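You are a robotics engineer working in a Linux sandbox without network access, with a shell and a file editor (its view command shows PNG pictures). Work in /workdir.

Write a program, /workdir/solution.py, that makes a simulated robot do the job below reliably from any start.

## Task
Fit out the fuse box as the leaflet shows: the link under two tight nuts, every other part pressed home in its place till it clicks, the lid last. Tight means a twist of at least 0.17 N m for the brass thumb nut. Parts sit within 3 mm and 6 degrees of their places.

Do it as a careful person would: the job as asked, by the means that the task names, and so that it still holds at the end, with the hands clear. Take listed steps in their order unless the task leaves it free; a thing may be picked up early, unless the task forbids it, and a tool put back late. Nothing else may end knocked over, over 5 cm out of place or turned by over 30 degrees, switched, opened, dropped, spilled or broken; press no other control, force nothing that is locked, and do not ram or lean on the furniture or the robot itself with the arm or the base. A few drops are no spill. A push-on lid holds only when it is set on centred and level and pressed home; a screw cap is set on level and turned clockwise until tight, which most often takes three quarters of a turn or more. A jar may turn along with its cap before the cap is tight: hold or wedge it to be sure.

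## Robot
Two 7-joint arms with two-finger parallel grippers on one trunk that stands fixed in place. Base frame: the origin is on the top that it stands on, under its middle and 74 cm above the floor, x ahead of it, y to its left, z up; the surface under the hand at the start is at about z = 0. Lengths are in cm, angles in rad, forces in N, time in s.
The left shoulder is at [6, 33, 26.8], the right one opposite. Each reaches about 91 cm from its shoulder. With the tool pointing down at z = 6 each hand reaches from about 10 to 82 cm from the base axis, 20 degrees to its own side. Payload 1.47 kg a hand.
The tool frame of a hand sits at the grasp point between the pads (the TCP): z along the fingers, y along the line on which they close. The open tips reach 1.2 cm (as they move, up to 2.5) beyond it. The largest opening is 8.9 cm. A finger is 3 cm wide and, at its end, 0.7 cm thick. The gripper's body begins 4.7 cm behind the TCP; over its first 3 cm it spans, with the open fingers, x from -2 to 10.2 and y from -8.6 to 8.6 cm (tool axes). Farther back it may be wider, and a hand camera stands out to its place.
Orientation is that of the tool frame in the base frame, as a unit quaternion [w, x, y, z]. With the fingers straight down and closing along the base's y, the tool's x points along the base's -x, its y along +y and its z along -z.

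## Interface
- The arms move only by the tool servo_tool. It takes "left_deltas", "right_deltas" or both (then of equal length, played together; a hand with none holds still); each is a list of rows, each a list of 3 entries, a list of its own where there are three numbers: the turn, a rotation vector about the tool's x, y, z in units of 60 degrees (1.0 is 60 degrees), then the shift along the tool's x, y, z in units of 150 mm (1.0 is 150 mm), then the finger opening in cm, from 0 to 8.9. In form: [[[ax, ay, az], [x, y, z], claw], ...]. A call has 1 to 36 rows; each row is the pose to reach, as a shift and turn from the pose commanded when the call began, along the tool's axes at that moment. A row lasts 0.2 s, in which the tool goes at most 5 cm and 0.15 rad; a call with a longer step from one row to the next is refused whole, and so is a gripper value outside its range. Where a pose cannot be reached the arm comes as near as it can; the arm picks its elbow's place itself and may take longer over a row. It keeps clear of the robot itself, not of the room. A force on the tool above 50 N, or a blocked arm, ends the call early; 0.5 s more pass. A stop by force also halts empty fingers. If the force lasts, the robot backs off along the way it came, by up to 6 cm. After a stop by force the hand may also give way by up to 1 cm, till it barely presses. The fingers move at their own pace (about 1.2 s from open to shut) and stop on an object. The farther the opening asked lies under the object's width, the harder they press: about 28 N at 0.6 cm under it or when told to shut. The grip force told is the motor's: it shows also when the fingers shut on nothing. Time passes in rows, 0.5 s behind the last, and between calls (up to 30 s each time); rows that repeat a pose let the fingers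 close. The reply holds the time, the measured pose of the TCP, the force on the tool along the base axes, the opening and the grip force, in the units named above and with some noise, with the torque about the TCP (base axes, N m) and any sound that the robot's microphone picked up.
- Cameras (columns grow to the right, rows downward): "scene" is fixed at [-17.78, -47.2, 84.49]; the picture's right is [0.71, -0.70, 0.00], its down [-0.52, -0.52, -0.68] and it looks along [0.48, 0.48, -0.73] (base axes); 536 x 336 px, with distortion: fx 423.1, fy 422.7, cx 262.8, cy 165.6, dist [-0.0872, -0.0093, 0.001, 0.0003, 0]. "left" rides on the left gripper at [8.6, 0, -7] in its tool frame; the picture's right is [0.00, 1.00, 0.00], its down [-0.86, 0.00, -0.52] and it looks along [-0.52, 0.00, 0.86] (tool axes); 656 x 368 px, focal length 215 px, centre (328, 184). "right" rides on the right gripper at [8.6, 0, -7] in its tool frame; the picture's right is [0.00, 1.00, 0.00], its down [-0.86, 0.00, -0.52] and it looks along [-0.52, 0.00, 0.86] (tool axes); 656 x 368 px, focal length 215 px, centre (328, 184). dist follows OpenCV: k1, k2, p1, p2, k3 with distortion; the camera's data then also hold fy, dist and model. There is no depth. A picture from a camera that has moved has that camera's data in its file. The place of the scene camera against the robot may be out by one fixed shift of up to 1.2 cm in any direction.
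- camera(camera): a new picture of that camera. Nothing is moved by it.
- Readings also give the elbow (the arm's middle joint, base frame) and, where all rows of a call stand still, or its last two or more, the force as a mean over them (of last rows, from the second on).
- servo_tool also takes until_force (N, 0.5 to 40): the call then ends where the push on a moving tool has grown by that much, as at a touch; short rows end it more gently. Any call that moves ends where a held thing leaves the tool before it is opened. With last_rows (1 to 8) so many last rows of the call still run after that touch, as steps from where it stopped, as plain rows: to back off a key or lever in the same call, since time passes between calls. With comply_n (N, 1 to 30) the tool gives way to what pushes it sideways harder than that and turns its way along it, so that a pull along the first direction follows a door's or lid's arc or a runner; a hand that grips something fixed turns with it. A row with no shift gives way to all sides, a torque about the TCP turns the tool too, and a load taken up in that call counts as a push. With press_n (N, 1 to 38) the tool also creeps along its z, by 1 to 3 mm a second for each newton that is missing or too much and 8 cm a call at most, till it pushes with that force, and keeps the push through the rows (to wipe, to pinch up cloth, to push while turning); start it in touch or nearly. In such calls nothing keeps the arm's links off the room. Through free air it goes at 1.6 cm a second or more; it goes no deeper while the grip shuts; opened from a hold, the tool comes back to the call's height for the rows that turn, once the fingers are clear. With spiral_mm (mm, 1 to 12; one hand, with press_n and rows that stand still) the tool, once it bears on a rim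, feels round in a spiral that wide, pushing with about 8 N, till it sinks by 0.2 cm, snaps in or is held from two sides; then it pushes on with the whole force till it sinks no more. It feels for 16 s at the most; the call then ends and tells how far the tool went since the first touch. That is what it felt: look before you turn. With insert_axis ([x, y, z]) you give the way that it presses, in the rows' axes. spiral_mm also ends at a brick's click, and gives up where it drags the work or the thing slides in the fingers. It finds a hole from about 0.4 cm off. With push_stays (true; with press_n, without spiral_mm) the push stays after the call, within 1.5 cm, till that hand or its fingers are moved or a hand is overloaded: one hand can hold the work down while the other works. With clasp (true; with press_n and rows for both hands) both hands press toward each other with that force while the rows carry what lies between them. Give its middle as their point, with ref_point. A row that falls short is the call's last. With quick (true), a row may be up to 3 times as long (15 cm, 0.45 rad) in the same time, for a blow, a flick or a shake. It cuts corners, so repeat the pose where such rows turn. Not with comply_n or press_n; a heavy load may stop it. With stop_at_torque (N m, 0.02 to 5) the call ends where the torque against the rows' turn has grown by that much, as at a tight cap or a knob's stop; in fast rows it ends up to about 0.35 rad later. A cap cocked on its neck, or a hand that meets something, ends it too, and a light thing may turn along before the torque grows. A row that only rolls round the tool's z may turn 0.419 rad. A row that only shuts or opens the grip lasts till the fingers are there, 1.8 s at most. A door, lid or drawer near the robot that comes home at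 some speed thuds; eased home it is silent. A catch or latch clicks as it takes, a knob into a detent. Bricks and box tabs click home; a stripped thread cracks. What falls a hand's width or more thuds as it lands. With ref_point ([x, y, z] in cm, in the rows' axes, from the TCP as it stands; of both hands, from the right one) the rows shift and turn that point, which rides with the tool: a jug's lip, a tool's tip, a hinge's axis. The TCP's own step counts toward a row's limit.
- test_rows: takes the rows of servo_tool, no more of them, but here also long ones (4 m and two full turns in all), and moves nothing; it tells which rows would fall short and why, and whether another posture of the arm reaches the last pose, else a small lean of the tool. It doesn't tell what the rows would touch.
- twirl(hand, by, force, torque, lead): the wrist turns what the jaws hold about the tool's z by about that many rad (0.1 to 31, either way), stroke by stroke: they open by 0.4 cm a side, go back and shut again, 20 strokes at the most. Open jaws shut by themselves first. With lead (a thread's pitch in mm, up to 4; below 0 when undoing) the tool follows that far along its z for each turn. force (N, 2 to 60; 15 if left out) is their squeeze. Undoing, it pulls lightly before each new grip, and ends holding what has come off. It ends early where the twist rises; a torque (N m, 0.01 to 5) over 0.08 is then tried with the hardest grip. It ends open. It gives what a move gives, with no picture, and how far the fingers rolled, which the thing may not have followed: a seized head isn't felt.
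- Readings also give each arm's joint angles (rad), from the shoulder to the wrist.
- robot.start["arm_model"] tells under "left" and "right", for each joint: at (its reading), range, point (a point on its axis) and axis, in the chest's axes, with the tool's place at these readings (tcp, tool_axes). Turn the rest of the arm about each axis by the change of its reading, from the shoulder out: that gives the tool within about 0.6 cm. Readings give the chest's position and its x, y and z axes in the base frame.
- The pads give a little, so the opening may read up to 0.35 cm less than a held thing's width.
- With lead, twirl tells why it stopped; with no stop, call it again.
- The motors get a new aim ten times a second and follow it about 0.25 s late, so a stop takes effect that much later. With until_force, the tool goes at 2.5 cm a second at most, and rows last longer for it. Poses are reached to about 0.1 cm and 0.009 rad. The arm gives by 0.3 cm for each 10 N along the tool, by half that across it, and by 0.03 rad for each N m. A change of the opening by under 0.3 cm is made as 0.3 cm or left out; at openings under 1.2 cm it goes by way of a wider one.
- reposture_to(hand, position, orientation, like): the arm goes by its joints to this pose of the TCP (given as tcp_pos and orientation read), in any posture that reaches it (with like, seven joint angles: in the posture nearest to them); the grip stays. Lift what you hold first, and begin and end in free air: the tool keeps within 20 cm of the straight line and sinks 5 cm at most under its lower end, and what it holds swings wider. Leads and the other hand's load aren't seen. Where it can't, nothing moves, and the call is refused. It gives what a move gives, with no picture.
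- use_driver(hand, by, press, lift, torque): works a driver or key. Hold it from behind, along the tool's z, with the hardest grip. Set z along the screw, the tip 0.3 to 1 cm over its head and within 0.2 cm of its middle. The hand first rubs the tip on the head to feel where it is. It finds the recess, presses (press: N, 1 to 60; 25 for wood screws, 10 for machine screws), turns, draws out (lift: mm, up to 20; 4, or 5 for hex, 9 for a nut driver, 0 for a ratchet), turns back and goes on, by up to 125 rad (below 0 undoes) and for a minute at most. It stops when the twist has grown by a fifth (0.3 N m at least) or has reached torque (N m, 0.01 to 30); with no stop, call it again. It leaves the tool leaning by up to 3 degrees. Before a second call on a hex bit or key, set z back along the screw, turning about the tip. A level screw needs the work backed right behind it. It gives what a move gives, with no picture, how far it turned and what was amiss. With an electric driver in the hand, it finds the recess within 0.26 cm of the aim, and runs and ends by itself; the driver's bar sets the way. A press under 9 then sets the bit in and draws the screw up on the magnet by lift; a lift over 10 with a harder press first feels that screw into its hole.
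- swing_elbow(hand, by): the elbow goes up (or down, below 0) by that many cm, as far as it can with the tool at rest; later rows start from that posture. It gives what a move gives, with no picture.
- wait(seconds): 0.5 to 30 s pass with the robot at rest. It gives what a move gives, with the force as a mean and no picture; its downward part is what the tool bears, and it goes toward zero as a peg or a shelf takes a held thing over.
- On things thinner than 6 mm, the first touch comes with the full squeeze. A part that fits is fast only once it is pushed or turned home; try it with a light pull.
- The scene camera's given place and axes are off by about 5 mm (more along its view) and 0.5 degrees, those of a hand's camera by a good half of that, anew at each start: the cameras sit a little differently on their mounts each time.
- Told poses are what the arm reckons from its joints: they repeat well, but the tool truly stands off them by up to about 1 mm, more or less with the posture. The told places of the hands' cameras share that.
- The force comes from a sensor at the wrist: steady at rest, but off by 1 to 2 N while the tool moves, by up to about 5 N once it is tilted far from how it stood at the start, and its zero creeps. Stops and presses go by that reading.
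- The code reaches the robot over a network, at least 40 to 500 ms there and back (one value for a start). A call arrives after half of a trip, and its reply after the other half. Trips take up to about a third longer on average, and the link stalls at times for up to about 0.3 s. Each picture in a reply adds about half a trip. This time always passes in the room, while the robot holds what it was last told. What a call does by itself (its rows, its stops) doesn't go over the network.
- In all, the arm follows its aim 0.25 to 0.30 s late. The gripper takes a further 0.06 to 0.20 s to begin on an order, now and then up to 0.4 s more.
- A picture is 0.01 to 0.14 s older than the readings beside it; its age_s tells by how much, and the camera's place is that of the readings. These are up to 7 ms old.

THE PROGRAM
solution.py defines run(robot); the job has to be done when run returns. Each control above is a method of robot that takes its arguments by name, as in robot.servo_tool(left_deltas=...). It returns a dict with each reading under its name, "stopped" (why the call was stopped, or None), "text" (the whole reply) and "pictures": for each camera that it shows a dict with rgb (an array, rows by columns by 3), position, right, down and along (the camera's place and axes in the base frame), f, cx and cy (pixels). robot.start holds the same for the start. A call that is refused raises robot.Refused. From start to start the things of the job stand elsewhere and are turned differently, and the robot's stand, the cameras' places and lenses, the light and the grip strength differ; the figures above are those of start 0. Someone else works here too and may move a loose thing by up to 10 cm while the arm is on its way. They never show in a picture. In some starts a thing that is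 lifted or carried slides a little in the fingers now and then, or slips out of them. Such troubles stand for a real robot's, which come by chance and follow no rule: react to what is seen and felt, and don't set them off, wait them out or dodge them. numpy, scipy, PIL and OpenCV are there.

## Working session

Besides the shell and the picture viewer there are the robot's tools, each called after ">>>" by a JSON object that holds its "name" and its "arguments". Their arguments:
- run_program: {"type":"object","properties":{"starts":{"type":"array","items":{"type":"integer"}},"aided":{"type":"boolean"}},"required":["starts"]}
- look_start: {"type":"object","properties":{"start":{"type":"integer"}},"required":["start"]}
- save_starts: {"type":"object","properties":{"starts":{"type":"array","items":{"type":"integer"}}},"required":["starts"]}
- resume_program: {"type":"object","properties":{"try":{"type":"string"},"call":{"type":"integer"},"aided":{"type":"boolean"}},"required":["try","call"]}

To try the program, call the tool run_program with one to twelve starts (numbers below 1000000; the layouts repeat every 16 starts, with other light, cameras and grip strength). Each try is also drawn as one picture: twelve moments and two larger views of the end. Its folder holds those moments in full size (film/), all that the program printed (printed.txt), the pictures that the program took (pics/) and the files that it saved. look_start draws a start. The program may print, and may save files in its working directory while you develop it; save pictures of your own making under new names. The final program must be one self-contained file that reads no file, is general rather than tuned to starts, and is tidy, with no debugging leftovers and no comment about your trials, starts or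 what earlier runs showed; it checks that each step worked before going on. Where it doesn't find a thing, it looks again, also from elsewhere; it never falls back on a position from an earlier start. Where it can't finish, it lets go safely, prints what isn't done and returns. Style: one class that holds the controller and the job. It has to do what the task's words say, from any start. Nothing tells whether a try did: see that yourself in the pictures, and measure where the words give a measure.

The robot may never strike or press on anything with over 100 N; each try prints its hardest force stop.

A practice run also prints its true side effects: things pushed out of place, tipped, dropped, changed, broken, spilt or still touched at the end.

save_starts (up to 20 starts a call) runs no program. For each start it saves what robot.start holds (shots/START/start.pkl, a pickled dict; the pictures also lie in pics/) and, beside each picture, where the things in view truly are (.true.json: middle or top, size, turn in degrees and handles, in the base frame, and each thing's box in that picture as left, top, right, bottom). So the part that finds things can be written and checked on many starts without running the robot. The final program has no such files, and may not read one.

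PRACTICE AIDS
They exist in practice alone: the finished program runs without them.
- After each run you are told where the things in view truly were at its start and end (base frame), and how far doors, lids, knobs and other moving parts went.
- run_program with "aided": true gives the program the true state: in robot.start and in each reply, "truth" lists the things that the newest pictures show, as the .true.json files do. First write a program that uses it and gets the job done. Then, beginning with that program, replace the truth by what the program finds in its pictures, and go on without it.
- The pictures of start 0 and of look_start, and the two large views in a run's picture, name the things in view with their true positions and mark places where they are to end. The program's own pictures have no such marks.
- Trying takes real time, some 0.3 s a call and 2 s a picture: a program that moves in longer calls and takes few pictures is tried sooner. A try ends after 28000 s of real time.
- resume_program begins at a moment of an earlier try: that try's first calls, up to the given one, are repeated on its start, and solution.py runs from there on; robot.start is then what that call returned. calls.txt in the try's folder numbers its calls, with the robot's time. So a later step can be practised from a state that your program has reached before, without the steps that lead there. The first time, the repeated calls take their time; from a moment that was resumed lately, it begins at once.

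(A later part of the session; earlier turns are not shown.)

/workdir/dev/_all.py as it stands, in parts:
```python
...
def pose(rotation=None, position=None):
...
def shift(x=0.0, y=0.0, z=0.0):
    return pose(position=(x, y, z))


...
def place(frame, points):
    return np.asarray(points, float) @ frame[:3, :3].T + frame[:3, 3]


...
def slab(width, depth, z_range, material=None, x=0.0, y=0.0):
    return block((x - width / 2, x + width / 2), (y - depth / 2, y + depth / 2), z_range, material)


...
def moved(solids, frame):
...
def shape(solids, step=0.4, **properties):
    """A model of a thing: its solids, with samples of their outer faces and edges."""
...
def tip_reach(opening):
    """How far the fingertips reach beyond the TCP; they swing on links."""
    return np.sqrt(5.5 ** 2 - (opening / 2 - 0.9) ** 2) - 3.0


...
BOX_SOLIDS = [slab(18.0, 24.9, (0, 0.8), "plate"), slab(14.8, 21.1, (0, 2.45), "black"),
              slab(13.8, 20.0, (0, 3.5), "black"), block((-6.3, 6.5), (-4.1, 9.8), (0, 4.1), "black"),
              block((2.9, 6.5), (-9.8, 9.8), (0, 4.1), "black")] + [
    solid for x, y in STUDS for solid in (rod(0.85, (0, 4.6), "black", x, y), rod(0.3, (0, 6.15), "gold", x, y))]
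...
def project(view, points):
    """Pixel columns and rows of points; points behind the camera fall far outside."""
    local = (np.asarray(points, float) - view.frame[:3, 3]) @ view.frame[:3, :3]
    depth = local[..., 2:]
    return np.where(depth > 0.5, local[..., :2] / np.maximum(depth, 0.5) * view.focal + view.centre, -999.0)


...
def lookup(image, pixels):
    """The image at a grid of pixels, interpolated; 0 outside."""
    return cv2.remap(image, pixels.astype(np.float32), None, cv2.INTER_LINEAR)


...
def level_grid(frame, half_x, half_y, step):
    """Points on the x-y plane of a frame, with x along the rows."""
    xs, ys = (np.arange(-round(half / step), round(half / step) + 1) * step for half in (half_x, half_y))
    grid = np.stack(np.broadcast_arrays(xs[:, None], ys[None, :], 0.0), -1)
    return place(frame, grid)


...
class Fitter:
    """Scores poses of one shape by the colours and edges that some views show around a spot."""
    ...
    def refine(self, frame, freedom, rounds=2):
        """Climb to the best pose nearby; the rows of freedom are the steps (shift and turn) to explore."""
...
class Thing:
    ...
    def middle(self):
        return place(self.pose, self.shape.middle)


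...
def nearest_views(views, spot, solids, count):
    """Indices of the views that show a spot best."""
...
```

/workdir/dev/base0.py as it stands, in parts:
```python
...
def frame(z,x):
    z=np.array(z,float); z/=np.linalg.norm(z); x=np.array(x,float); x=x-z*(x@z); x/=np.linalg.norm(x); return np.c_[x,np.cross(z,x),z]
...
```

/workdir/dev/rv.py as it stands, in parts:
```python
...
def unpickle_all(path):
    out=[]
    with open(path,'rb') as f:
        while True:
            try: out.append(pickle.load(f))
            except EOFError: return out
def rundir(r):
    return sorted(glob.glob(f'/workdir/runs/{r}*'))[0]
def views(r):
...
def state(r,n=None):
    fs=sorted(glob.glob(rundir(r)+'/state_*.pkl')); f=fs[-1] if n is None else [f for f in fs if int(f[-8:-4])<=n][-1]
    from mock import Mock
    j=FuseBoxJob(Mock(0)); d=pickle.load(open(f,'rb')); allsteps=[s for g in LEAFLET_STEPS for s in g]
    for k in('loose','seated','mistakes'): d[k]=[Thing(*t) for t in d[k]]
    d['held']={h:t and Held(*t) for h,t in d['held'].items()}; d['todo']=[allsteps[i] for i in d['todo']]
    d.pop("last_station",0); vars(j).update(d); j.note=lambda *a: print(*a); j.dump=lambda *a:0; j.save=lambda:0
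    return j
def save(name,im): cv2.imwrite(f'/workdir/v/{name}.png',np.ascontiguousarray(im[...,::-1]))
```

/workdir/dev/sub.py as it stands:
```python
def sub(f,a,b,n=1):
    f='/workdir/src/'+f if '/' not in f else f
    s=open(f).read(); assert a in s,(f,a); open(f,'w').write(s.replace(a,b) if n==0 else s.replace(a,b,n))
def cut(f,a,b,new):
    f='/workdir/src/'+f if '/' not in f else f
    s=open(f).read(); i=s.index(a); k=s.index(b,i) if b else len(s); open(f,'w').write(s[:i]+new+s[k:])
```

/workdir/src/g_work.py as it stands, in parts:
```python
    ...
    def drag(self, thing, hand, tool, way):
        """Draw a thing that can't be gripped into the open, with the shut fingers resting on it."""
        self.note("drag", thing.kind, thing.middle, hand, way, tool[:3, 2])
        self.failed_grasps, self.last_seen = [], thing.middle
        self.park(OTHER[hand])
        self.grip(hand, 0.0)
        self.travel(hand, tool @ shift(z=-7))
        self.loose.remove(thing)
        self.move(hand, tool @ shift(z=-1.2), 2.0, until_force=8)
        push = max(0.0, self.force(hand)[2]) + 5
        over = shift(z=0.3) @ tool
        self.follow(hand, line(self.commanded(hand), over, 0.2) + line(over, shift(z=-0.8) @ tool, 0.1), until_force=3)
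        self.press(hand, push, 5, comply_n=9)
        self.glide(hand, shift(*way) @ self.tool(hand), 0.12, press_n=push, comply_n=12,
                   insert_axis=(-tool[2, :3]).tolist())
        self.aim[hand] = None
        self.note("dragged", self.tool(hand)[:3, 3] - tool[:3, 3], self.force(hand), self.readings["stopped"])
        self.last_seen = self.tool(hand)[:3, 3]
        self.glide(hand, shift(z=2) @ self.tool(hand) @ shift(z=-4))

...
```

```bash
cd /workdir && python3 - <<'E'
import sys; sys.path.insert(0,'dev')
from sub import sub
sub('g_work.py','''0.12, press_n=push, comply_n=12,
''','''0.12, press_n=push, comply_n=12, until_force=22,
''')
E
./mkfinal && awk 'length>120' solution.py; cp solution.py dev/final_052.py; sed -n '/^PAD = 1.5/,/^# -.* the job/p' solution.py | head -170
```

```text
2290 solution.py
PAD = 1.5
NUT = 2.24
SWING = 32.0
TIGHT = 0.22
MOVING = 6.0
AWKWARD = 18.0


def hold_width(model):
    return np.ptp(model.solids[0].corners @ model.grip)


def top_grip(model, spin=0.0, pitch=0.0):
    """The tool's pose in a part's frame when it holds the part by its top to set it in."""
    along = np.cross(model.grip, Z)
    corner = -np.sign(pitch) * np.array([min(PAD, np.ptp(model.solids[0].corners @ along) / 2), PAD])
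    return (turn(Z, spin) @ axes(Z, along) @ shift(corner[0], 0, model.depth) @ turn(Y, pitch)
            @ shift(-corner[1], 0, -tip_reach(hold_width(model))))


def spins(model):
    """The turns about its own axis with which a part may be held, the best first."""
    return sorted(range(0, 360, 15 if model.round else 180), key=lambda spin: abs((spin + 90) % 180 - 90))


def hand_room(tool, openings, solids):
    """The room that a hand leaves to the table and the solids."""
    spheres = carried(tool, np.vstack([hand_spheres(round(opening, 1)) for opening in openings]))
    return min(room_left(spheres, solids), (spheres[:, 2] - spheres[:, 3]).min())


def taking_spins(model, giver, width):
    """The top grips with which a second hand may take a part that the first holds so (in the part's frame)."""
    if giver[2, 0] < 0.5:
        return []
    solids = moved(hand_solids(width + 1.2), giver)
    result = []
    for spin in spins(model):
        taker = top_grip(model, spin)
        if 0.15 < abs(taker[:3, 1] @ giver[:3, 1]) < 0.98:
            continue
        spheres = carried(taker, hand_spheres(round(hold_width(model) + 1.2, 1)))
        fingertips = spheres[:, 3] == 0
        if (room_left(spheres[fingertips], moved(finger_solids(width), giver)) > 0.1
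                and room_left(spheres[~fingertips], solids) > 0.5 and taker[:3, 0] @ giver[:3, 2] > -0.5):
            result.append(spin)
    return result


def askew(kind, up):
    """Degrees between the way up of a part (in its own frame) and the nearest in which it's easy to take."""
    model = SHAPES[kind]
    if kind in STANDING:
        cosine = -up[2]
    elif model.round:
        cosine = np.hypot(up[0], up[1])
    else:
        cosine = max(abs(up @ turn(Z, roll)[:3, 1]) for roll in model.rolls)
    return np.degrees(np.arccos(np.clip(cosine, -1, 1)))


def laying_pitches(kind, grip):
    """The pitches with which a hand may lay down a part that it holds so, each after a cost; the best first."""
    pitches = range(-30, 61, 6)
    ups = [(upright((0, 0, 0), 0, pitch) @ inverse(grip))[2, :3] for pitch in pitches]
    return sorted((askew(kind, up) / 10 + abs(pitch) / 100, pitch) for up, pitch in zip(ups, pitches))


def closing_axes(thing):
    """Lines (in the part's frame) along which the jaws may close on it, each with a cost."""
    up = thing.pose[2, :3]
    if thing.kind == "link":
        lines = [(X, 1.0), (Y, 0.0 if up[2] < -0.5 else 9.0), (Z, 9.0)]
    elif not thing.shape.round:
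        lines = [(X, 0.0), (Y, 0.0), (Z, 2.0)]
    elif abs(up[2]) < 0.7:
        lines = [(unit(np.cross(up, Z)), 0.0), (Z, 2.0)]
    else:
        lines = [(turn(Z, angle)[:3, 0], 0.0) for angle in range(0, 180, 15)]
    return [(jaw, cost) for jaw, cost in lines if abs(jaw @ up) < 0.6]


def side_grips(thing):
    """Tool poses in the part's frame that pinch its body, each with the width held and a cost."""
    model, up = thing.shape, thing.pose[2, :3]
    for jaw, cost in closing_axes(thing):
        body, second = (solid.corners for solid in model.solids[:2])
        body = second if np.ptp(second @ jaw) > np.ptp(body @ jaw) + 0.3 else body
        low, high = body.min(0), body.max(0)
        size = np.array([0.8, 0.8, high[2] - low[2]]) if model.round else np.maximum(high - low, 0.7)
        cloud = (low + high) / 2 + size * np.array(list(itertools.product(np.linspace(-0.45, 0.45, 8), repeat=3)))
        ends = (body if abs(jaw @ model.grip) > 0.9 and thing.kind == "link" else model.corners) @ jaw
        width, area = np.ptp(ends), size.prod() / np.abs(jaw @ np.diag(size)).max()
        centre = (low + high) / 2
        centre = centre + jaw * ((ends.max() + ends.min()) / 2 - centre @ jaw)
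        down = unit(jaw * (jaw @ up) - up)
        pitches, far = ((0, 12, -12, 24, -24), 0.5) if jaw is Z else ((0, 12, -12, 24, -24, 30, -30, 36, -36), 2.0)
        for sign, pitch, offset in itertools.product((1, -1), pitches, np.arange(-far, far + 0.1, 0.25)):
            base = axes(down, np.cross(sign * jaw, down), centre) @ turn(Y, pitch) @ shift(offset, 0, 0)
            local = place(inverse(base), cloud)
            depths = local[np.abs(local[:, 0]) < PAD, 2]
            if len(depths):
                yield base, depths, area / len(cloud), width, cost + abs(pitch) / 20


def grasps(thing, solids):
    """All the ways to take a thing, cheapest first."""
    model, result = thing.shape, []
    span = np.linalg.norm(model.size) / 2
    close = [solid for solid in solids if clearance(thing.middle[None], [solid])[0] < span + 9]

    def consider(grip, width, cost, use, slacks):
        tool = thing.pose @ grip
        for slack in slacks:
            if width + slack <= WIDE and hand_room(tool, (width, width + slack), close) > 0.09:
                spare = hand_room(tool @ shift(z=-0.4), (width, width + slack), close)
                cost += 6 * max(0.0, 0.45 - spare) + 1.5 * max(0.0, 1.2 - slack)
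                result.append(SimpleNamespace(tool=tool, grip=grip, width=width, opening=width + slack,
                                              use=use, cost=cost))
                return True
        return False

    if thing.pose[2, 2] < -0.8:
        pitches = (0, 12, -12, 24, -24) if thing.kind in ("link", "lid") else (0,)
        for spin, pitch in itertools.product(spins(model), pitches):
            cost = abs(pitch) / 10 + (thing.kind == "flasher") * abs(np.sin(np.radians(spin)))
            consider(top_grip(model, spin, pitch), hold_width(model), cost, "set",
                     (2.4 if thing.kind == "lid" else 1.2, 0.6))
    if thing.kind != "lid":
        for base, depths, piece, width, cost in side_grips(thing):
            tips = place(thing.pose @ base, [(x, y * (width / 2 + 1.3), 0) for x in (-PAD, PAD) for y in (-1, 1)])
            depth = min(depths.max() + 0.5, (tips[:, 2].min() - 0.12) / -(thing.pose @ base)[2, 2])
            for _ in range(6):
                area, grip = piece * (depths < depth).sum(), base @ shift(z=depth - tip_reach(width))
                if area < 0.42 or abs(base[2, 1]) > 0.9 and depth < 0.2:
                    break
                room = hand_room(thing.pose @ grip, (width,), close)
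                if room > 0.09:
                    use = "pass" if thing.kind not in STANDING and taking_spins(model, grip, width) else "move"
                    share = (depths < depth).sum() / 512
                    onward = MOVING + laying_pitches(thing.kind, grip)[0][0] if use == "move" else 0.0
                    consider(grip, width, cost + 2 * (1 - share) + 6 * max(0.0, 0.8 - area) + onward, use, (1.2, 0.6))
                    break
                depth -= max(0.06, 0.12 - room)
    return sorted(result, key=lambda grasp: grasp.cost)


def nearest_hand(spot):
    """The hand on a spot's side, unless the spot is too near to that arm's base."""
    hand = "left" if spot[1] > 0 else "right"
    return hand if np.hypot(spot[0] - 6, abs(spot[1]) - 33) > 17 else OTHER[hand]


# --------------------------------------------------------------------------------- the job
```

>>> {"name": "run_program", "arguments": {"starts": [127,128,130,134,135,137,139,142]}}

```text
start 127: the program ran to its end; ended at 2304 s after 1041 calls; force stops 0; side effects: none; picture: runs/052_start127/film.png
truly, at the start (base frame, cm): copper link middle [5.9, 18.3, 0.8], turned -46.0 degrees; brass thumb nut middle [21.9, 27.9, 0.8], turned -71.0 degrees; brass thumb nut middle [25.9, 47.4, 0.8], turned -31.0 degrees; brown relay middle [48.8, 10.9, 1.4], turned -145.0 degrees; white relay middle [48.4, 18.8, 1.4], turned 89.0 degrees; round flasher middle [12.5, -6.3, 1.4], turned 113.0 degrees; black relay middle [38.9, -10.1, 1.4], turned 171.0 degrees; purple relay middle [49.8, -1.2, 1.4], turned -116.0 degrees; red fuse middle [53.7, -21.4, 0.5], turned 178.0 degrees; yellow fuse middle [39.0, -21.0, 0.5], turned 175.0 degrees; green fuse middle [24.9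, 9.6, 1.0], turned 180.0 degrees; blue fuse middle [49.3, -30.8, 0.5], turned -121.0 degrees; orange fuse middle [39.7, -31.1, 0.5], turned -133.0 degrees; green fuse middle [29.1, 0.2, 1.3], turned -80.0 degrees; orange fuse middle [36.8, -1.9, 0.5], turned 40.0 degrees; yellow fuse middle [25.5, -34.3, 0.5], turned 61.0 degrees
truly, at the end (base frame, cm): copper link middle [32.9, 5.6, 5.4], turned -90.0 degrees; brass thumb nut middle [30.4, 5.6, 5.6], turned -52.0 degrees; brass thumb nut middle [35.4, 5.6, 5.6], turned 89.0 degrees; brown relay middle [39.8, 21.0, 4.4], turned -90.0 degrees; white relay middle [39.8, 17.0, 4.4], turned -90.0 degrees; round flasher middle [39.7, 13.0, 4.5], turned -89.0 degrees; black relay middle [39.7, 9.0, 4.4], turned 90.0 degrees; purple relay middle [39.8, 5.0, 4.4], turned 90.0 degrees; red fuse middle [35.2, 21.8, 4.1], turned -90.0 degrees; yellow fuse middle [35.3, 19.4, 4.1], turned -90.0 degrees; green fuse middle [30.5, 21.8, 4.1], turned -90.0 degrees; blue fuse middle [35.3, 14.6, 4.1], turned -90.0 degrees; orange fuse middle [35.3, 12.2, 4.1], turned -90.0 degrees; green fuse middle [35.3, 17.0, 4.1], turned -90.0 degrees; orange fuse middle [30.5, 19.4, 4.1], turned -90.0 degrees; yellow fuse middle [30.5, 14.6, 4.1], turned -90.0 degrees
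The nut has stopped a stroke at a twist of 0.22 N m.
The nut has stopped a stroke at a twist of 0.22 N m.
All is fitted.

start 128: the program ran to its end; ended at 2254 s after 1105 calls; force stops 0; side effects: none; picture: runs/052_start128/film.png
truly, at the start (base frame, cm): copper link middle [18.3, 30.5, 0.8], turned -32.0 degrees; brass thumb nut middle [29.8, 21.4, 0.8], turned -161.0 degrees; brass thumb nut middle [26.3, 45.8, 0.8], turned -143.0 degrees; brown relay middle [36.9, -38.3, 1.4], turned -52.0 degrees; white relay middle [49.0, -8.0, 1.4], turned -95.0 degrees; round flasher middle [18.2, -20.5, 1.4], turned -172.0 degrees; black relay middle [53.7, -25.0, 1.4], turned -124.0 degrees; purple relay middle [51.0, 4.8, 1.4], turned -80.0 degrees; red fuse middle [37.5, -31.3, 0.5], turned 98.0 degrees; yellow fuse middle [15.6, -12.3, 0.5], turned -18.0 degrees; green fuse middle [20.5, -5.8, 0.5], turned -5.0 degrees; blue fuse middle [49.7, -15.7, 0.5], turned 91.0 degrees; orange fuse middle [17.8, 6.5, 0.5], turned -134.0 degrees; green fuse middle [44.9, 1.6, 1.0], turned 0.0 degrees; orange fuse middle [19.8, -42.1, 0.5], turned 125.0 degrees; yellow fuse middle [13.6, -3.4, 0.5], turned -142.0 degrees
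truly, at the end (base frame, cm): copper link middle [32.9, -4.3, 5.4], turned 90.0 degrees; brass thumb nut middle [35.4, -4.4, 5.6], turned 126.0 degrees; brass thumb nut middle [30.4, -4.4, 5.6], turned -34.0 degrees; brown relay middle [39.8, 11.0, 4.4], turned 90.0 degrees; white relay middle [39.8, 7.0, 4.4], turned 90.0 degrees; round flasher middle [39.7, 3.0, 4.5], turned -91.0 degrees; black relay middle [39.8, -1.0, 4.4], turned 90.0 degrees; purple relay middle [39.8, -5.0, 4.4], turned -90.0 degrees; red fuse middle [30.5, 2.2, 4.1], turned -90.0 degrees; yellow fuse middle [35.3, 9.4, 4.1], turned 90.0 degrees; green fuse middle [35.3, 7.0, 4.1], turned -90.0 degrees; blue fuse middle [35.3, 4.6, 4.1], turned -90.0 degrees; orange fuse middle [35.3, 2.2, 4.1], turned 90.0 degrees; green fuse middle [30.5, 11.8, 4.1], turned 90.0 degrees; orange fuse middle [30.5, 9.4, 4.1], turned 90.0 degrees; yellow fuse middle [30.5, 4.6, 4.1], turned -90.0 degrees
The nut has stopped a stroke at a twist of 0.22 N m.
The nut has stopped a stroke at a twist of 0.22 N m.
All is fitted.

start 130: the program ran to its end; ended at 2562 s after 1071 calls; force stops 0; side effects: none; picture: runs/052_start130/film.png
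truly, at the start (base frame, cm): copper link middle [41.3, 33.7, 0.8], turned -180.0 degrees; brass thumb nut middle [29.8, 28.8, 0.8], turned 61.0 degrees; brass thumb nut middle [24.8, 56.4, 0.8], turned -26.0 degrees; brown relay middle [41.3, 0.9, 2.2], turned 103.0 degrees; white relay middle [40.1, 25.3, 2.2], turned 88.0 degrees; round flasher middle [36.9, -34.4, 1.4], turned -93.0 degrees; black relay middle [50.2, 0.1, 1.4], turned -65.0 degrees; purple relay middle [20.3, -8.9, 1.4], turned -140.0 degrees; yellow fuse middle [50.3, -7.9, 0.5], turned 89.0 degrees; green fuse middle [35.7, -25.5, 0.5], turned -140.0 degrees; orange fuse middle [47.9, -36.4, 0.5], turned -92.0 degrees; green fuse middle [48.6, 14.5, 0.5], turned -23.0 degrees; orange fuse middle [21.2, 4.5, 0.5], turned -56.0 degrees; yellow fuse middle [50.0, -13.4, 0.5], turned 74.0 degrees; red fuse middle [60.3, -26.0, 0.5], turned 143.0 degrees; fuse puller middle [29.3, -17.0, 2.7], turned -88.0 degrees
truly, at the end (base frame, cm): copper link middle [32.9, 5.6, 5.4], turned -90.0 degrees; brass thumb nut middle [30.4, 5.6, 5.6], turned 159.0 degrees; brass thumb nut middle [35.4, 5.6, 5.6], turned 3.0 degrees; brown relay middle [39.8, 21.0, 4.4], turned -90.0 degrees; white relay middle [39.7, 17.0, 4.4], turned -90.0 degrees; round flasher middle [39.7, 13.0, 4.5], turned 90.0 degrees; black relay middle [39.8, 9.0, 4.4], turned -90.0 degrees; purple relay middle [39.7, 5.0, 4.4], turned 90.0 degrees; red fuse middle [30.5, 12.2, 4.1], turned -90.0 degrees; yellow fuse middle [30.5, 14.6, 4.1], turned -90.0 degrees; green fuse middle [35.3, 17.0, 4.1], turned -90.0 degrees; blue fuse middle [30.5, 9.8, 4.1], turned -90.0 degrees; orange fuse middle [35.3, 12.2, 4.1], turned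 -90.0 degrees; green fuse middle [30.4, 21.8, 4.1], turned -90.0 degrees; orange fuse middle [30.5, 19.4, 4.1], turned 90.0 degrees; yellow fuse middle [35.3, 19.4, 4.1], turned -90.0 degrees
The nut has stopped a stroke at a twist of 0.22 N m.
The nut has stopped a stroke at a twist of 0.22 N m.
All is fitted.

start 134: the program ran to its end; ended at 2465 s after 1207 calls; force stops 0; side effects: none; picture: runs/052_start134/film.png
truly, at the start (base frame, cm): copper link middle [10.1, -3.7, 0.8], turned 25.0 degrees; brass thumb nut middle [31.6, -8.9, 0.8], turned 60.0 degrees; brass thumb nut middle [22.5, -3.8, 0.8], turned 157.0 degrees; brown relay middle [44.6, -32.9, 2.0], turned 0.0 degrees; white relay middle [20.6, -31.3, 1.4], turned 2.0 degrees; round flasher middle [16.1, -49.9, 1.4], turned -95.0 degrees; black relay middle [39.6, -50.1, 1.4], turned 77.0 degrees; purple relay middle [47.9, -23.1, 1.4], turned -180.0 degrees; red fuse middle [30.0, -40.5, 0.9], turned -90.0 degrees; yellow fuse middle [25.8, -16.4, 1.3], turned 180.0 degrees; green fuse middle [15.1, -43.1, 0.5], turned -80.0 degrees; blue fuse middle [20.2, -19.2, 0.5], turned 17.0 degrees; orange fuse middle [35.1, -39.4, 1.3], turned -90.0 degrees; green fuse middle [15.0, -28.2, 0.5], turned 51.0 degrees; orange fuse middle [52.0, -53.5, 0.5], turned 124.0 degrees; yellow fuse middle [40.0, -71.6, 0.5], turned -10.0 degrees
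truly, at the end (base frame, cm): copper link middle [32.8, -34.3, 5.4], turned 90.0 degrees; brass thumb nut middle [35.4, -34.4, 5.6], turned 106.0 degrees; brass thumb nut middle [30.4, -34.4, 5.6], turned -157.0 degrees; brown relay middle [39.8, -19.0, 4.4], turned 90.0 degrees; white relay middle [39.8, -23.0, 4.4], turned 90.0 degrees; round flasher middle [39.7, -27.0, 4.5], turned 91.0 degrees; black relay middle [39.7, -31.0, 4.4], turned -90.0 degrees; purple relay middle [39.7, -35.0, 4.4], turned 90.0 degrees; red fuse middle [30.5, -27.8, 4.1], turned -90.0 degrees; yellow fuse middle [30.5, -25.4, 4.1], turned -90.0 degrees; green fuse middle [35.3, -23.0, 4.1], turned 90.0 degrees; blue fuse middle [30.5, -30.2, 4.1], turned 90.0 degrees; orange fuse middle [30.5, -20.6, 4.1], turned -90.0 degrees; green fuse middle [30.5, -18.2, 4.1], turned -90.0 degrees; orange fuse middle [35.3, -27.8, 4.1], turned -90.0 degrees; yellow fuse middle [35.3, -20.6, 4.1], turned -90.0 degrees
The nut has stopped a stroke at a twist of 0.22 N m.
The nut has stopped a stroke at a twist of 0.22 N m.
Setback: the purple relay has left the left hand.
Setback: the right hand can't grip the red fuse.
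Setback: the green fuse isn't between the pads of the right hand.
All is fitted.

start 135: the program ran to its end; ended at 2233 s after 1087 calls; force stops 0; side effects: none; picture: runs/052_start135/film.png
truly, at the start (base frame, cm): copper link middle [23.8, 11.5, 0.8], turned 169.0 degrees; brass thumb nut middle [14.1, 56.4, 0.8], turned -7.0 degrees; brass thumb nut middle [8.2, 47.3, 0.8], turned -143.0 degrees; white relay middle [48.8, 20.8, 1.4], turned 133.0 degrees; round flasher middle [54.0, -2.3, 1.4], turned 8.0 degrees; black relay middle [29.0, 9.3, 1.8], turned -92.0 degrees; purple relay middle [40.2, -12.5, 1.4], turned 93.0 degrees; red fuse middle [27.2, -18.0, 0.5], turned 169.0 degrees; green fuse middle [63.9, -11.8, 0.5], turned -52.0 degrees; blue fuse middle [35.7, 10.3, 1.3], turned -76.0 degrees; orange fuse middle [39.8, -21.3, 0.5], turned 40.0 degrees; green fuse middle [17.8, 1.8, 0.5], turned -81.0 degrees; orange fuse middle [14.3, 15.9, 0.5], turned -179.0 degrees; yellow fuse middle [38.3, -2.1, 0.5], turned -23.0 degrees; red fuse middle [31.2, 6.1, 0.5], turned 179.0 degrees; blue fuse middle [31.1, -24.6, 0.5], turned -39.0 degrees
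truly, at the end (base frame, cm): copper link middle [32.8, 15.7, 5.4], turned -90.0 degrees; brass thumb nut middle [35.4, 15.6, 5.6], turned 65.0 degrees; brass thumb nut middle [30.4, 15.6, 5.6], turned -62.0 degrees; brown relay middle [39.8, 31.0, 4.4], turned 90.0 degrees; white relay middle [39.8, 27.0, 4.4], turned -90.0 degrees; round flasher middle [39.7, 23.0, 4.5], turned 92.0 degrees; black relay middle [39.8, 19.0, 4.4], turned -90.0 degrees; purple relay middle [39.7, 15.0, 4.4], turned 90.0 degrees; red fuse middle [35.3, 31.8, 4.1], turned -90.0 degrees; yellow fuse middle [30.5, 24.6, 4.1], turned 90.0 degrees; green fuse middle [35.3, 27.0, 4.1], turned -90.0 degrees; blue fuse middle [30.5, 19.8, 4.1], turned 90.0 degrees; orange fuse middle [35.3, 22.2, 4.1], turned -90.0 degrees; green fuse middle [30.5, 31.8, 4.1], turned 90.0 degrees; orange fuse middle [30.5, 29.4, 4.1], turned 90.0 degrees; yellow fuse middle [35.3, 29.4, 4.1], turned -90.0 degrees
The nut has stopped a stroke at a twist of 0.22 N m.
The nut has stopped a stroke at a twist of 0.22 N m.
All is fitted.

start 137: the program ran to its end; ended at 2454 s after 1231 calls; force stops 0; side effects: none; picture: runs/052_start137/film.png
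truly, at the start (base frame, cm): copper link middle [27.4, 53.5, 0.8], turned 110.0 degrees; brass thumb nut middle [18.6, 29.7, 0.8], turned 28.0 degrees; brass thumb nut middle [16.7, 19.8, 0.8], turned 75.0 degrees; brown relay middle [39.2, -20.6, 1.4], turned 93.0 degrees; white relay middle [53.9, -19.3, 1.4], turned -65.0 degrees; round flasher middle [46.7, 2.5, 1.4], turned 52.0 degrees; black relay middle [48.1, 17.2, 1.4], turned 81.0 degrees; purple relay middle [42.4, -5.8, 1.8], turned -90.0 degrees; red fuse middle [35.4, -4.1, 1.3], turned -100.0 degrees; yellow fuse middle [36.9, -9.5, 0.5], turned 136.0 degrees; green fuse middle [31.4, -8.2, 0.5], turned 95.0 degrees; blue fuse middle [56.7, -27.0, 0.5], turned 50.0 degrees; orange fuse middle [8.2, -12.0, 0.5], turned 96.0 degrees; green fuse middle [17.9, 0.6, 0.5], turned 70.0 degrees; orange fuse middle [24.9, -33.6, 0.5], turned 118.0 degrees; yellow fuse middle [40.2, -36.4, 0.5], turned 84.0 degrees
truly, at the end (base frame, cm): copper link middle [32.9, 0.7, 5.4], turned -90.0 degrees; brass thumb nut middle [30.4, 0.6, 5.6], turned 129.0 degrees; brass thumb nut middle [35.4, 0.6, 5.6], turned 156.0 degrees; brown relay middle [39.7, 16.0, 4.4], turned 90.0 degrees; white relay middle [39.7, 12.0, 4.4], turned 90.0 degrees; round flasher middle [39.7, 8.0, 4.5], turned -92.0 degrees; black relay middle [39.8, 4.0, 4.4], turned -90.0 degrees; purple relay middle [39.8, 0.0, 4.4], turned 90.0 degrees; red fuse middle [30.5, 7.2, 4.1], turned 90.0 degrees; yellow fuse middle [30.5, 9.6, 4.1], turned -90.0 degrees; green fuse middle [30.5, 16.8, 4.1], turned -90.0 degrees; blue fuse middle [35.3, 9.6, 4.1], turned -90.0 degrees; orange fuse middle [30.5, 14.4, 4.1], turned -90.0 degrees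; green fuse middle [35.3, 12.0, 4.1], turned -90.0 degrees; orange fuse middle [35.3, 7.2, 4.1], turned 90.0 degrees; yellow fuse middle [35.3, 14.4, 4.1], turned -90.0 degrees
The nut has stopped a stroke at a twist of 0.22 N m.
Setback: the nut has left the right hand.
The nut has stopped a stroke at a twist of 0.22 N m.
Setback: the brown relay has left the right hand.
Setback: the red fuse isn't between the pads of the right hand.
All is fitted.

start 139: the program ran to its end; ended at 2502 s after 1219 calls; force stops 0; side effects: none; picture: runs/052_start139/film.png
truly, at the start (base frame, cm): copper link middle [26.1, 16.0, 0.8], turned 62.0 degrees; brass thumb nut middle [8.9, 23.9, 0.8], turned 76.0 degrees; brass thumb nut middle [19.4, 37.3, 0.8], turned -61.0 degrees; brown relay middle [48.0, -16.3, 1.4], turned -158.0 degrees; white relay middle [25.9, -17.7, 1.4], turned -99.0 degrees; round flasher middle [43.3, -50.2, 1.4], turned 71.0 degrees; black relay middle [17.7, -28.5, 1.4], turned 59.0 degrees; purple relay middle [19.5, -10.4, 1.4], turned -52.0 degrees; red fuse middle [16.7, -21.5, 0.5], turned -53.0 degrees; yellow fuse middle [13.1, -8.4, 0.5], turned 150.0 degrees; green fuse middle [16.3, 5.1, 0.5], turned 112.0 degrees; blue fuse middle [51.5, -34.6, 0.5], turned -6.0 degrees; orange fuse middle [10.3, -20.8, 0.5], turned 116.0 degrees; green fuse middle [33.1, -16.7, 0.5], turned -90.0 degrees; orange fuse middle [38.5, -18.5, 0.5], turned -61.0 degrees; yellow fuse middle [44.9, -0.4, 1.0], turned 0.0 degrees
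truly, at the end (base frame, cm): copper link middle [32.9, -9.4, 5.4], turned -90.0 degrees; brass thumb nut middle [35.4, -9.4, 5.6], turned -99.0 degrees; brass thumb nut middle [30.4, -9.4, 5.6], turned 95.0 degrees; brown relay middle [39.8, 6.0, 4.4], turned -90.0 degrees; white relay middle [39.8, 2.0, 4.4], turned -90.0 degrees; round flasher middle [39.7, -2.0, 4.5], turned -89.0 degrees; black relay middle [39.8, -6.0, 4.4], turned 90.0 degrees; purple relay middle [39.7, -10.0, 4.4], turned 90.0 degrees; green fuse middle [30.5, 6.8, 4.1], turned -90.0 degrees; blue fuse middle [35.3, -0.4, 4.1], turned -90.0 degrees; orange fuse middle [35.3, -2.8, 4.1], turned -90.0 degrees; green fuse middle [35.3, 2.0, 4.1], turned -90.0 degrees; orange fuse middle [30.5, 4.4, 4.1], turned 90.0 degrees; yellow fuse middle [30.5, -0.4, 4.1], turned 90.0 degrees; red fuse middle [30.5, -2.8, 4.1], turned 90.0 degrees; blue fuse middle [30.5, -5.2, 4.1], turned -90.0 degrees
The nut has stopped a stroke at a twist of 0.22 N m.
The nut has stopped a stroke at a twist of 0.22 N m.
Setback: the right hand has met something.
Setback: the right hand has met something.
Setback: the left hand has met something.
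Setback: the right hand has met something.
Setback: the right hand has met something.
Setback: the left hand has met something.
All is fitted.

start 142: the program ran to its end; ended at 2544 s after 1073 calls; force stops 0; side effects: none; picture: runs/052_start142/film.png
truly, at the start (base frame, cm): copper link middle [21.2, 51.5, 0.8], turned -149.0 degrees; brass thumb nut middle [48.2, 20.6, 0.8], turned 4.0 degrees; brass thumb nut middle [19.9, 16.8, 0.8], turned -56.0 degrees; brown relay middle [46.6, 7.4, 1.4], turned 73.0 degrees; white relay middle [14.7, -22.9, 1.4], turned -18.0 degrees; round flasher middle [40.1, -7.8, 1.4], turned -21.0 degrees; black relay middle [54.4, -15.4, 1.4], turned 155.0 degrees; purple relay middle [15.4, -13.6, 1.4], turned -11.0 degrees; red fuse middle [20.0, -6.3, 0.5], turned -159.0 degrees; yellow fuse middle [25.4, -1.6, 0.5], turned 93.0 degrees; green fuse middle [50.9, -6.1, 0.5], turned -136.0 degrees; blue fuse middle [26.1, 9.5, 1.3], turned -177.0 degrees; orange fuse middle [31.1, -29.2, 0.5], turned -133.0 degrees; green fuse middle [29.5, -2.9, 0.5], turned -32.0 degrees; orange fuse middle [20.8, -28.4, 0.5], turned -43.0 degrees; yellow fuse middle [15.4, 9.1, 0.5], turned 144.0 degrees
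truly, at the end (base frame, cm): copper link middle [33.0, 5.5, 5.4], turned 90.0 degrees; brass thumb nut middle [35.4, 5.6, 5.6], turned 160.0 degrees; brass thumb nut middle [30.4, 5.6, 5.6], turned -16.0 degrees; brown relay middle [39.8, 21.0, 4.4], turned -90.0 degrees; white relay middle [39.7, 17.0, 4.4], turned 90.0 degrees; round flasher middle [39.7, 13.0, 4.5], turned 90.0 degrees; black relay middle [39.8, 9.0, 4.4], turned 90.0 degrees; purple relay middle [39.8, 5.0, 4.4], turned -90.0 degrees; red fuse middle [30.5, 12.2, 4.1], turned -90.0 degrees; yellow fuse middle [30.5, 14.6, 4.1], turned 90.0 degrees; green fuse middle [35.3, 17.0, 4.1], turned -90.0 degrees; blue fuse middle [30.5, 9.8, 4.1], turned -90.0 degrees; orange fuse middle [35.3, 12.2, 4.1], turned 90.0 degrees; green fuse middle [30.5, 21.8, 4.1], turned 90.0 degrees; orange fuse middle [30.5, 19.4, 4.1], turned 90.0 degrees; yellow fuse middle [35.3, 19.4, 4.1], turned 90.0 degrees
The nut has stopped a stroke at a twist of 0.22 N m.
The nut has stopped a stroke at a twist of 0.22 N m.
All is fitted.
```

```bash
cd /workdir && ./mk >/dev/null && cat > /tmp/c.py <<'E'
from rv import *
j=state('050_start123',793)
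for t in j.loose:
    if np.linalg.norm(t.middle[:2]-(38,-18))<9: print(t.kind,t.middle.round(2),t.pose[2,:3].round(2),round(t.merit,2))
V=views('050_start123')
for v in V:
    if v.n in (793,1010): print(v.n,[(t['name'],t['centre'],t['yaw'],t['tilt']) for t in v.truth if np.linalg.norm(np.array(t['centre'][:2])-(38,-18))<9])
C={c[0]:c for c in unpickle_all(rundir('050_start123')+'/calls.pkl')}
for n in (795,1013):
    r=C[n][3]; w,x,y,z=r['right_orientation']; T=pose(Rotation.from_quat([x,y,z,w]).as_matrix(),r['right_tcp_pos']); o=r['right_gripper_width']
    for s in (-1,1): print(n,place(T,[(a,s*(o/2+b),tip_reach(o)) for a in(-1.5,1.5) for b in(0,.7)]).round(2).tolist(), r['right_moment'])
print(j.fixtures[10].corners[:4].round(2),j.fixtures[11].corners[:4].round(2), j.box[:3,3])
E
./py /tmp/c.py; grep "spotted\|survey" runs/050_start123/log.txt | cut -c1-170
```

```text
red fuse [ 38.34 -14.53   1.12] [-0.09  0.99  0.08] 0.28
orange fuse [ 38.54 -18.49   0.43] [ 0.  1. -0.] 0.31
793 [('brass thumb nut', [35.4, -9.4, 5.6], 32.0, 0), ('purple relay', [39.7, -10.0, 4.4], -90.0, 0), ('orange fuse', [38.5, -18.5, 0.5], -61.0, 90)]
795 [[37.67, -21.02, 1.04], [37.05, -21.35, 1.04], [36.23, -18.38, 1.04], [35.62, -18.72, 1.04]] [-0.07, 0.02, -0.01]
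795 [[41.24, -19.07, 1.03], [41.86, -18.74, 1.03], [39.81, -16.44, 1.04], [40.42, -16.1, 1.04]] [-0.07, 0.02, -0.01]
1013 [[38.33, -16.25, 1.79], [38.94, -15.91, 1.79], [39.78, -18.88, 1.78], [40.39, -18.54, 1.78]] [-0.05, 0.03, -0.02]
1013 [[35.35, -17.9, 1.79], [34.74, -18.24, 1.79], [36.81, -20.52, 1.79], [36.19, -20.86, 1.79]] [-0.05, 0.03, -0.02]
[[ 35.91 -37.46   1.7 ]
 [ 25.91 -37.44   1.7 ]
 [ 25.94 -20.64   1.7 ]
 [ 35.94 -20.66   1.7 ]] [[ 46.06 -42.06   1.7 ]
 [ 41.66 -42.05   1.7 ]
 [ 41.73 -19.05   1.7 ]
 [ 46.13 -19.06   1.7 ]] [34.986 -2.009  0.051]
[54 t113] spotted 20 missing 0
[54 t113] survey [34.99 -2.01  0.05] missing []
[117 t274] spotted [('nut', [9.9, 19.8, 0.8], np.float64(0.21))] missing 0
[1003 t2170] spotted [('orange fuse', [37.0, -17.5, 0.4], np.float64(0.28))] missing 0
[1235 t2578] spotted [('blue fuse', [29.2, -45.8, 0.4], np.float64(0.29))] missing 0
```

```bash
cd /workdir && cat > /tmp/c.py <<'E'
from rv import *
import sys
rows=[]
for run in ('050_start123','050_start124','050_start121'):
    j=state(run,400); V=views(run)[12:]
    c=(j.racks[0].pose[:3,3]+j.racks[1].pose[:3,3])/2
    grid=level_grid(shift(c[0]-1.5,c[1],1.7),11.5,13.5,0.06)
    ims=[]
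    ix=nearest_views(V,j.racks[0].pose[:3,3]+(3,5,0.1),[],40)
    ix=[i for i in ix if V[i].frame[2,3]>14 and lookup(V[i].open,project(V[i],grid[::8,::8])).mean()>0.9][:1]
    for i in ix:
        im=np.ascontiguousarray(lookup(V[i].rgb,project(V[i],grid)))
        for r in j.racks:
            for s in moved(r.shape.solids,r.pose):
                p=(s.corners[:4,:2]-grid[0,0,:2])/0.06
                cv2.polylines(im,[np.round(p[:,::-1]*4).astype(np.int32)],True,(255,0,0),1,cv2.LINE_AA,2)
        ims.append(im); print(run,V[i].n,V[i].frame[:3,3].round(0))
    rows+=ims
save('a',np.hstack(rows))
E
./py /tmp/c.py
```

```text
050_start123 559 [20. -0. 19.]
050_start124 488 [24. 18. 15.]
050_start121 523 [19. 10. 19.]
```

View /workdir/v/a.png

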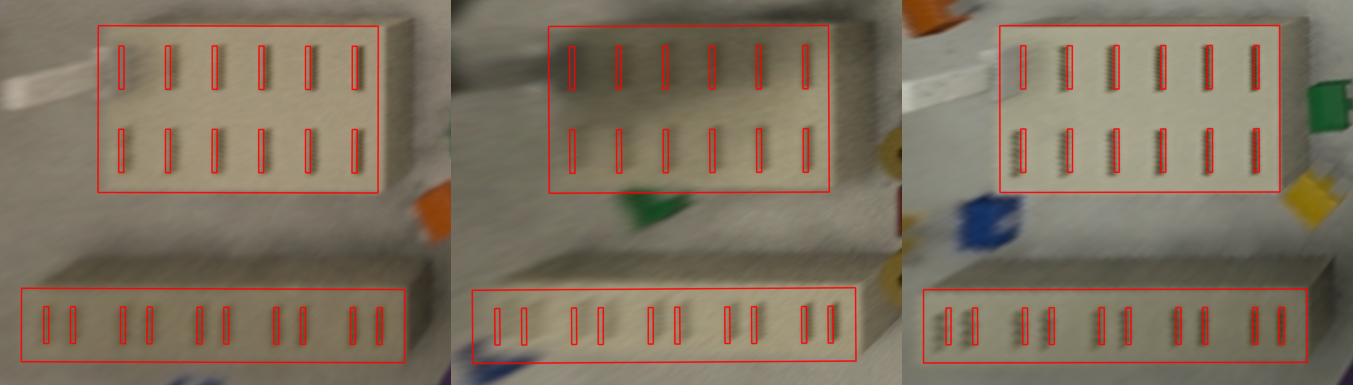

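```bash
cd /workdir && cat > /tmp/c.py <<'E'
from rv import *
import sys
np.set_printoptions(precision=2,suppress=True)
for run in sys.argv[1:]:
    j=state(run,400); V=views(run)
    known=moved(BOX_SOLIDS,j.box)
    out=[]
    for k,(r,(w,d)) in enumerate(zip(j.racks,((10.0,16.8),(4.4,23.0)))):
        pts=place(r.pose,r.shape.edges[:,:3])
        shown=[lookup(v.open,project(v,pts)[None])[0]@(1/np.linalg.norm(pts-v.frame[:3,3],axis=1)**2) for v in V]
        vs=[V[i] for i in np.argsort(shown)[-10:]]
        slots=shape(r.shape.solids[1:]+[slab(w,d,(0,1.65),'cream')][:0],0.4) if 0 else None
        best=[]
        for dw,dd,dh in [(0,0,0),(.2,0,0),(-.2,0,0),(0,.2,0),(0,-.2,0),(0,.4,0),(0,0,.1),(0,0,-.1)]:
            m=shape([slab(w+dw,d+dd,(0,1.65+dh),'cream')]+r.shape.solids[1:],0.7)
            F=Fitter(m,vs,known,r.pose[:3,3])
            s,f=F.refine(shift(z=dh)@r.pose,np.diag([.25,.25,0,0,0,.02])[[0,1,5]],3)
            best.append(s)
            if (dw,dd,dh)==(0,0,0): off=f[:2,3]-r.pose[:2,3]
        print(run,k,'off',off,'rel',(np.array(best[1:])/best[0]-1)*100, 'rel box',(r.pose[:2,3]+off-j.box[:2,3]))
E
for r in 123 124 121 122; do ./py /tmp/c.py 050_start$r & done; wait
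```

```text
050_start124 0 off [-0.12  0.02] rel [ -3.66  -3.79  -4.33  -3.39 -15.97   6.58  -6.05] rel box [ -4.17 -27.03]
050_start124 1 off [-0.07  0.06] rel [ -6.34 -11.74  -3.39  -1.77  -3.86   2.66  -7.1 ] rel box [  8.85 -28.48]
050_start123 0 off [-0.03  0.33] rel [-5.18 -4.6  -0.34 -3.86 -9.94 -4.19 -6.2 ] rel box [ -4.09 -26.71]
050_start123 1 off [-0.02  0.  ] rel [ -6.43 -13.1   -1.35  -3.09  -2.98   1.03  -9.58] rel box [  8.89 -28.54]
050_start121 0 off [-0.06  0.11] rel [ -2.95  -4.72  -3.1   -4.67 -11.07   7.28  -8.25] rel box [ -4.09 -27.02]
050_start121 1 off [-0.17  0.13] rel [ -7.07  -8.19  -5.29  -3.17  -5.24   2.12 -14.61] rel box [  8.83 -28.48]
050_start122 0 off [-0.09  0.12] rel [ -3.4   -4.07  -3.66  -5.12 -14.72   0.3   -7.49] rel box [ -4.18 -26.98]
050_start122 1 off [-0.04  0.14] rel [ -8.69  -9.48  -2.85  -2.35  -3.98   2.83 -11.06] rel box [  8.9  -28.46]
```

```bash
cd /workdir && cat > /tmp/c.py <<'E'
from rv import *
np.set_printoptions(precision=2,suppress=True)
run='050_start123'
j=state(run,400); V=views(run); r=j.racks[0]
known=moved(BOX_SOLIDS,j.box)
pts=place(r.pose,r.shape.edges[:,:3])
shown=np.array([lookup(v.open,project(v,pts)[None])[0]@(1/np.linalg.norm(pts-v.frame[:3,3],axis=1)**2) for v in V])
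for i in np.nonzero(shown>0.3*shown.max())[0]:
    F=Fitter(r.shape,[V[i]],known,r.pose[:3,3])
    s,f=max((F.refine(r.pose,np.diag([.3,.3,0,0,0,.02])[[0,1,5]],3) for _ in range(2)),key=first)
    print(V[i].n,V[i].hand[0],V[i].frame[:3,3].round(0),f[:2,3]-r.pose[:2,3],round(s),end=' | ')
E
./py /tmp/c.py; grep " grasp \| aside " runs/050_start123/log.txt | head -14 | cut -c1-110
```

```text
36 r [ 21. -40.  30.] [0.03 0.07] 280 | 40 r [ 21. -15.  30.] [ 0.06 -0.01] 257 | 69 l [ 41. -10.  18.] [-0.09 -0.03] 246 | 113 r [ 22. -46.  26.] [-0.06  0.09] 261 | 117 r [ 22. -17.  26.] [-0.03 -0.02] 294 | 351 l [ 50. -23.  16.] [-0.15  0.04] 133 | 396 r [ 25. -24.  16.] [-0.04  0.02] 338 | 399 r [ 36. -19.  18.] [-0.02 -0.01] 464 | 482 r [ 31. -36.  19.] [0.01 0.4 ] 396 | 485 r [ 26. -14.  11.] [-0.02  0.31] 307 | 530 l [25. -6. 16.] [-0.03  0.28] 189 | 559 l [20. -0. 19.] [-0.04  0.34] 164 | 574 r [ 29. -13.  18.] [-0.    0.31] 359 | 577 r [ 17. -22.  20.] [0.02 0.4 ] 166 | 664 r [25.  3. 17.] [-0.03  0.26] 170 | 705 r [ 40. -17.  15.] [-0.05  0.31] 335 | 708 r [ 33. -26.  17.] [-0.02  0.37] 330 | 746 r [ 52. -28.  15.] [-0.07  0.38] 141 | 793 r [ 34. -11.  17.] [-0.03  0.32] 290 | 804 r [ 43. -26.  17.] [-0.06  0.36] 372 | 815 l [ 44. -15.  15.] [-0.1   0.36] 107 | 818 l [ 43. -26.  16.] [-0.08  0.4 ] 346 | 829 r [17. -8. 18.] [0.07 0.23] 240 | 891 r [ 21. -36.  18.] [0.06 0.31] 371 | 895 r [ 28. -34.  21.] [-0.    0.29] 466 | 897 r [ 36. -35.  20.] [0.03 0.32] 470 | 909 r [44. -5. 18.] [-0.01  0.18] 206 | [60 t152] grasp link left set 0.67 2.90 [26.03 15.98  2.91] [-0. -0. -1.]
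[82 t199] grasp nut left move 8.83 3.44 [ 9.   23.28  3.02] [-0.14  0.57 -0.81]
[124 t297] grasp nut left move 8.05 3.44 [ 9.92 19.72  3.03] [-0.1   0.49 -0.87]
[133 t317] aside nut [17.97 -2.03  1.51] [ 0.    0.5  -0.87] [0.  0.2]
[146 t345] grasp nut right set 0.58 3.44 [18.03 -1.96  3.11] [ 0.  0. -1.]
[238 t651] grasp nut left move 13.63 3.42 [19.98 37.04  3.01] [-0.38  0.15 -0.91]
[249 t676] aside nut [18.   -1.99  1.69] [-0.41  0.   -0.91] [0.18 0.13]
[261 t700] grasp nut right set 0.59 3.44 [17.87 -2.04  3.11] [ 0. -0. -1.]
[355 t994] grasp brown relay left pass 3.25 3.95 [ 47.09 -16.67   3.95] [-0.19 -0.08 -0.98]
[399 t1087] grasp white relay right pass 5.20 3.35 [ 26.84 -17.92   3.4 ] [-0. -0. -1.]
[444 t1166] grasp flasher right pass 1.72 4.04 [ 42.52 -49.97   2.85] [ 0.2  -0.06 -0.98]
[485 t1234] grasp black relay right pass 3.44 3.95 [ 18.63 -26.9    3.02] [-0.25 -0.43 -0.87]
[533 t1318] grasp purple relay left pass 1.82 3.95 [ 20.09 -11.11   2.6 ] [ 0.  0. -1.]
[577 t1396] grasp red fuse right move 12.36 4.04 [ 15.95 -20.5    2.99] [ 0.24 -0.33 -0.91]
```

```bash
cd /workdir && grep -n "self.fixtures\|self.markings\|self.racks\|in SHAPES" src/*.py | cut -c1-150; sed -n '/^def likely/,/^    def scores/p' src/d_fit.py
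```

```text
src/d_fit.py:363:            clues = [(sum(np.maximum(support(view, mark, ground), 0) for mark in SHAPES[kind].marks)
src/e_motion.py:36:        self.fixtures = []
src/e_motion.py:37:        self.markings = []
src/e_motion.py:38:        self.racks = []
src/e_motion.py:136:        return self.fixtures + [solid for thing in things for solid in moved([thing.shape.hull], thing.pose)]
src/e_motion.py:141:        return self.fixtures + self.markings + ROBOT_SOLIDS + solids_of(things)
src/f_look.py:16:        screens = self.fixtures + ROBOT_SOLIDS + self.hand_model(OTHER[hand])
src/f_look.py:39:        self.fixtures, self.markings = moved(BOX_SOLIDS + [WALL], self.box), moved(BOX_MARKINGS, self.box)
src/f_look.py:40:        self.racks = []
src/f_look.py:43:            self.racks.append(SimpleNamespace(shape=model, pose=frame))
src/f_look.py:45:            self.fixtures += solids[:1]
src/f_look.py:46:            self.markings += solids[1:]
src/f_look.py:48:        self.fixtures += moved([LEAFLET_STAND], locate_fixture(model, self.box @ usual, views, self.scenery(), (5, 15)))
src/f_look.py:102:            found = detect(views, self.scenery(), self.racks, self.missing(), grid, self.loose + self.seated,
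src/g_work.py:8:                   for rack in self.racks)
src/g_work.py:17:            thing.pose, pins_hidden = axes(thing.pose[:3, 2], self.racks[1].pose[:3, 0], thing.pose[:3, 3]), False
def likely(view, material):
    """For each pixel, how likely it shows that material."""
    if "bins" not in view.maps:
        smooth = cv2.GaussianBlur(tone(view), (0, 0), 0.6)
        steps = np.minimum(np.sqrt(smooth / 2.2) * LEVELS, LEVELS - 1).astype(np.int32)
        view.maps["bins"] = steps @ np.array([LEVELS ** 2, LEVELS, 1], np.int32)
        view.maps["glare"] = view.rgb.max(2) > 243
    result = LIKELIHOOD[material][view.maps["bins"]]
    return np.maximum(result, np.float32(0.3) * view.maps["glare"]) if material in ("gold", "copper") else result


def edge_maps(view):
    """How much of a sharp edge each pixel shows, for each direction across the edge."""
    if "edges" not in view.maps:
        image = cv2.GaussianBlur(np.sqrt(tone(view) + 0.02), (0, 0), 0.7)
        across, down = (cv2.Sobel(image, cv2.CV_32F, dx, 1 - dx, scale=1 / 8) for dx in (1, 0))
        maps = []
        for angle in np.arange(EDGE_WAYS) * np.pi / EDGE_WAYS:
            slope = np.sqrt(((across * float(np.cos(angle)) + down * float(np.sin(angle))) ** 2).mean(2))
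            strength = np.log1p(slope / 0.012)
            maps.append((strength - cv2.GaussianBlur(strength, (0, 0), 3.0)) * view.open)
        view.maps["edges"] = np.clip(np.round(np.array(maps) * 50), -127, 127).astype(np.int8)
    return view.maps["edges"] * np.float32(0.008)


def explained(view, known):
    """For each pixel, how likely it shows the table or the known solids."""
    total, covered = np.zeros_like(view.open), np.zeros_like(view.open)
    for material in {solid.material for solid in known}:
        mask = np.zeros_like(view.open)
        paint(mask, view, [solid for solid in known if solid.material == material], 1.0, grow=2)
        total += mask * (likely(view, material) if material else 1.0)
        covered = np.maximum(covered, mask)
    return np.minimum(total + (1 - cv2.erode(covered, np.ones((9, 9)))) * likely(view, "table"), 1)


def support(view, material, ground):
    """For each pixel, the log odds of the material against what is known to be there."""
    return np.log((likely(view, material) + DOUBT) / (ground + DOUBT)) * view.open


class Fitter:
    """Scores poses of one shape by the colours and edges that some views show around a spot."""

    def __init__(self, model, views, known, spot, grounds=None):
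        self.model, self.views = model, views
        self.names = names = sorted({name for name in model.materials if name})
        self.layers = np.array([names.index(name) + EDGE_WAYS if name else -1 for name in model.materials])
        grounds = grounds or [explained(view, known) for view in views]
        self.stacks = [np.vstack([*edge_maps(view), *(support(view, name, ground) for name in names)])
                       for view, ground in zip(views, grounds)]
        reach = np.linalg.norm(model.size) / 2 + 1.5
        sight_lines = [np.linspace(spot, view.frame[:3, 3], 16) for view in views]
        self.screens = [[solid for solid in known if clearance(ray, [solid]).min() < reach] for ray in sight_lines]
        self.rng = np.random.default_rng(0)

    def samples(self, frame):
        """For each view, the model's points that it sees, with their layers and weights."""
        model, result = self.model, []
        faces, edges = model.faces, model.edges
        for view, screens in zip(self.views, self.screens):
            eye = place(inverse(frame), view.frame[:3, 3])
            face_weights = faces[:, 6] * (unit(eye - faces[:, :3]) * faces[:, 3:6]).sum(1) * (self.layers >= 0)
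            rays = unit(eye - edges[:, :3])
            facing = ((rays * edges[:, 6:9]).sum(1) > 0) * 1 + ((rays * edges[:, 9:12]).sum(1) > 0)
            across = np.cross(rays, edges[:, 3:6]) @ frame[:3, :3].T @ view.frame[:3, :3]
            edge_weights = (EDGE_WEIGHT * edges[:, 12] * np.linalg.norm(across, axis=1)
                            * ((facing == 1) + 0.6 * (facing == 2) * edges[:, 13]))
            ways = np.round(np.arctan2(across[:, 1], across[:, 0]) / np.pi * EDGE_WAYS).astype(int) % EDGE_WAYS
            weights = np.r_[face_weights, edge_weights]
            keep = weights > 1e-3
            points = np.vstack([faces[:, :3], edges[:, :3]])[keep]
            layers, weights = np.r_[self.layers, ways][keep], weights[keep]
            world = place(frame, points)
            keep = ~hidden(points, eye, model.solids) & ~hidden(world, view.frame[:3, 3], screens)
            result.append((world[keep], layers[keep], weights[keep] * min(1.2, 17 / np.linalg.norm(eye))))
        return result

    def scores(self, samples, motions):
```

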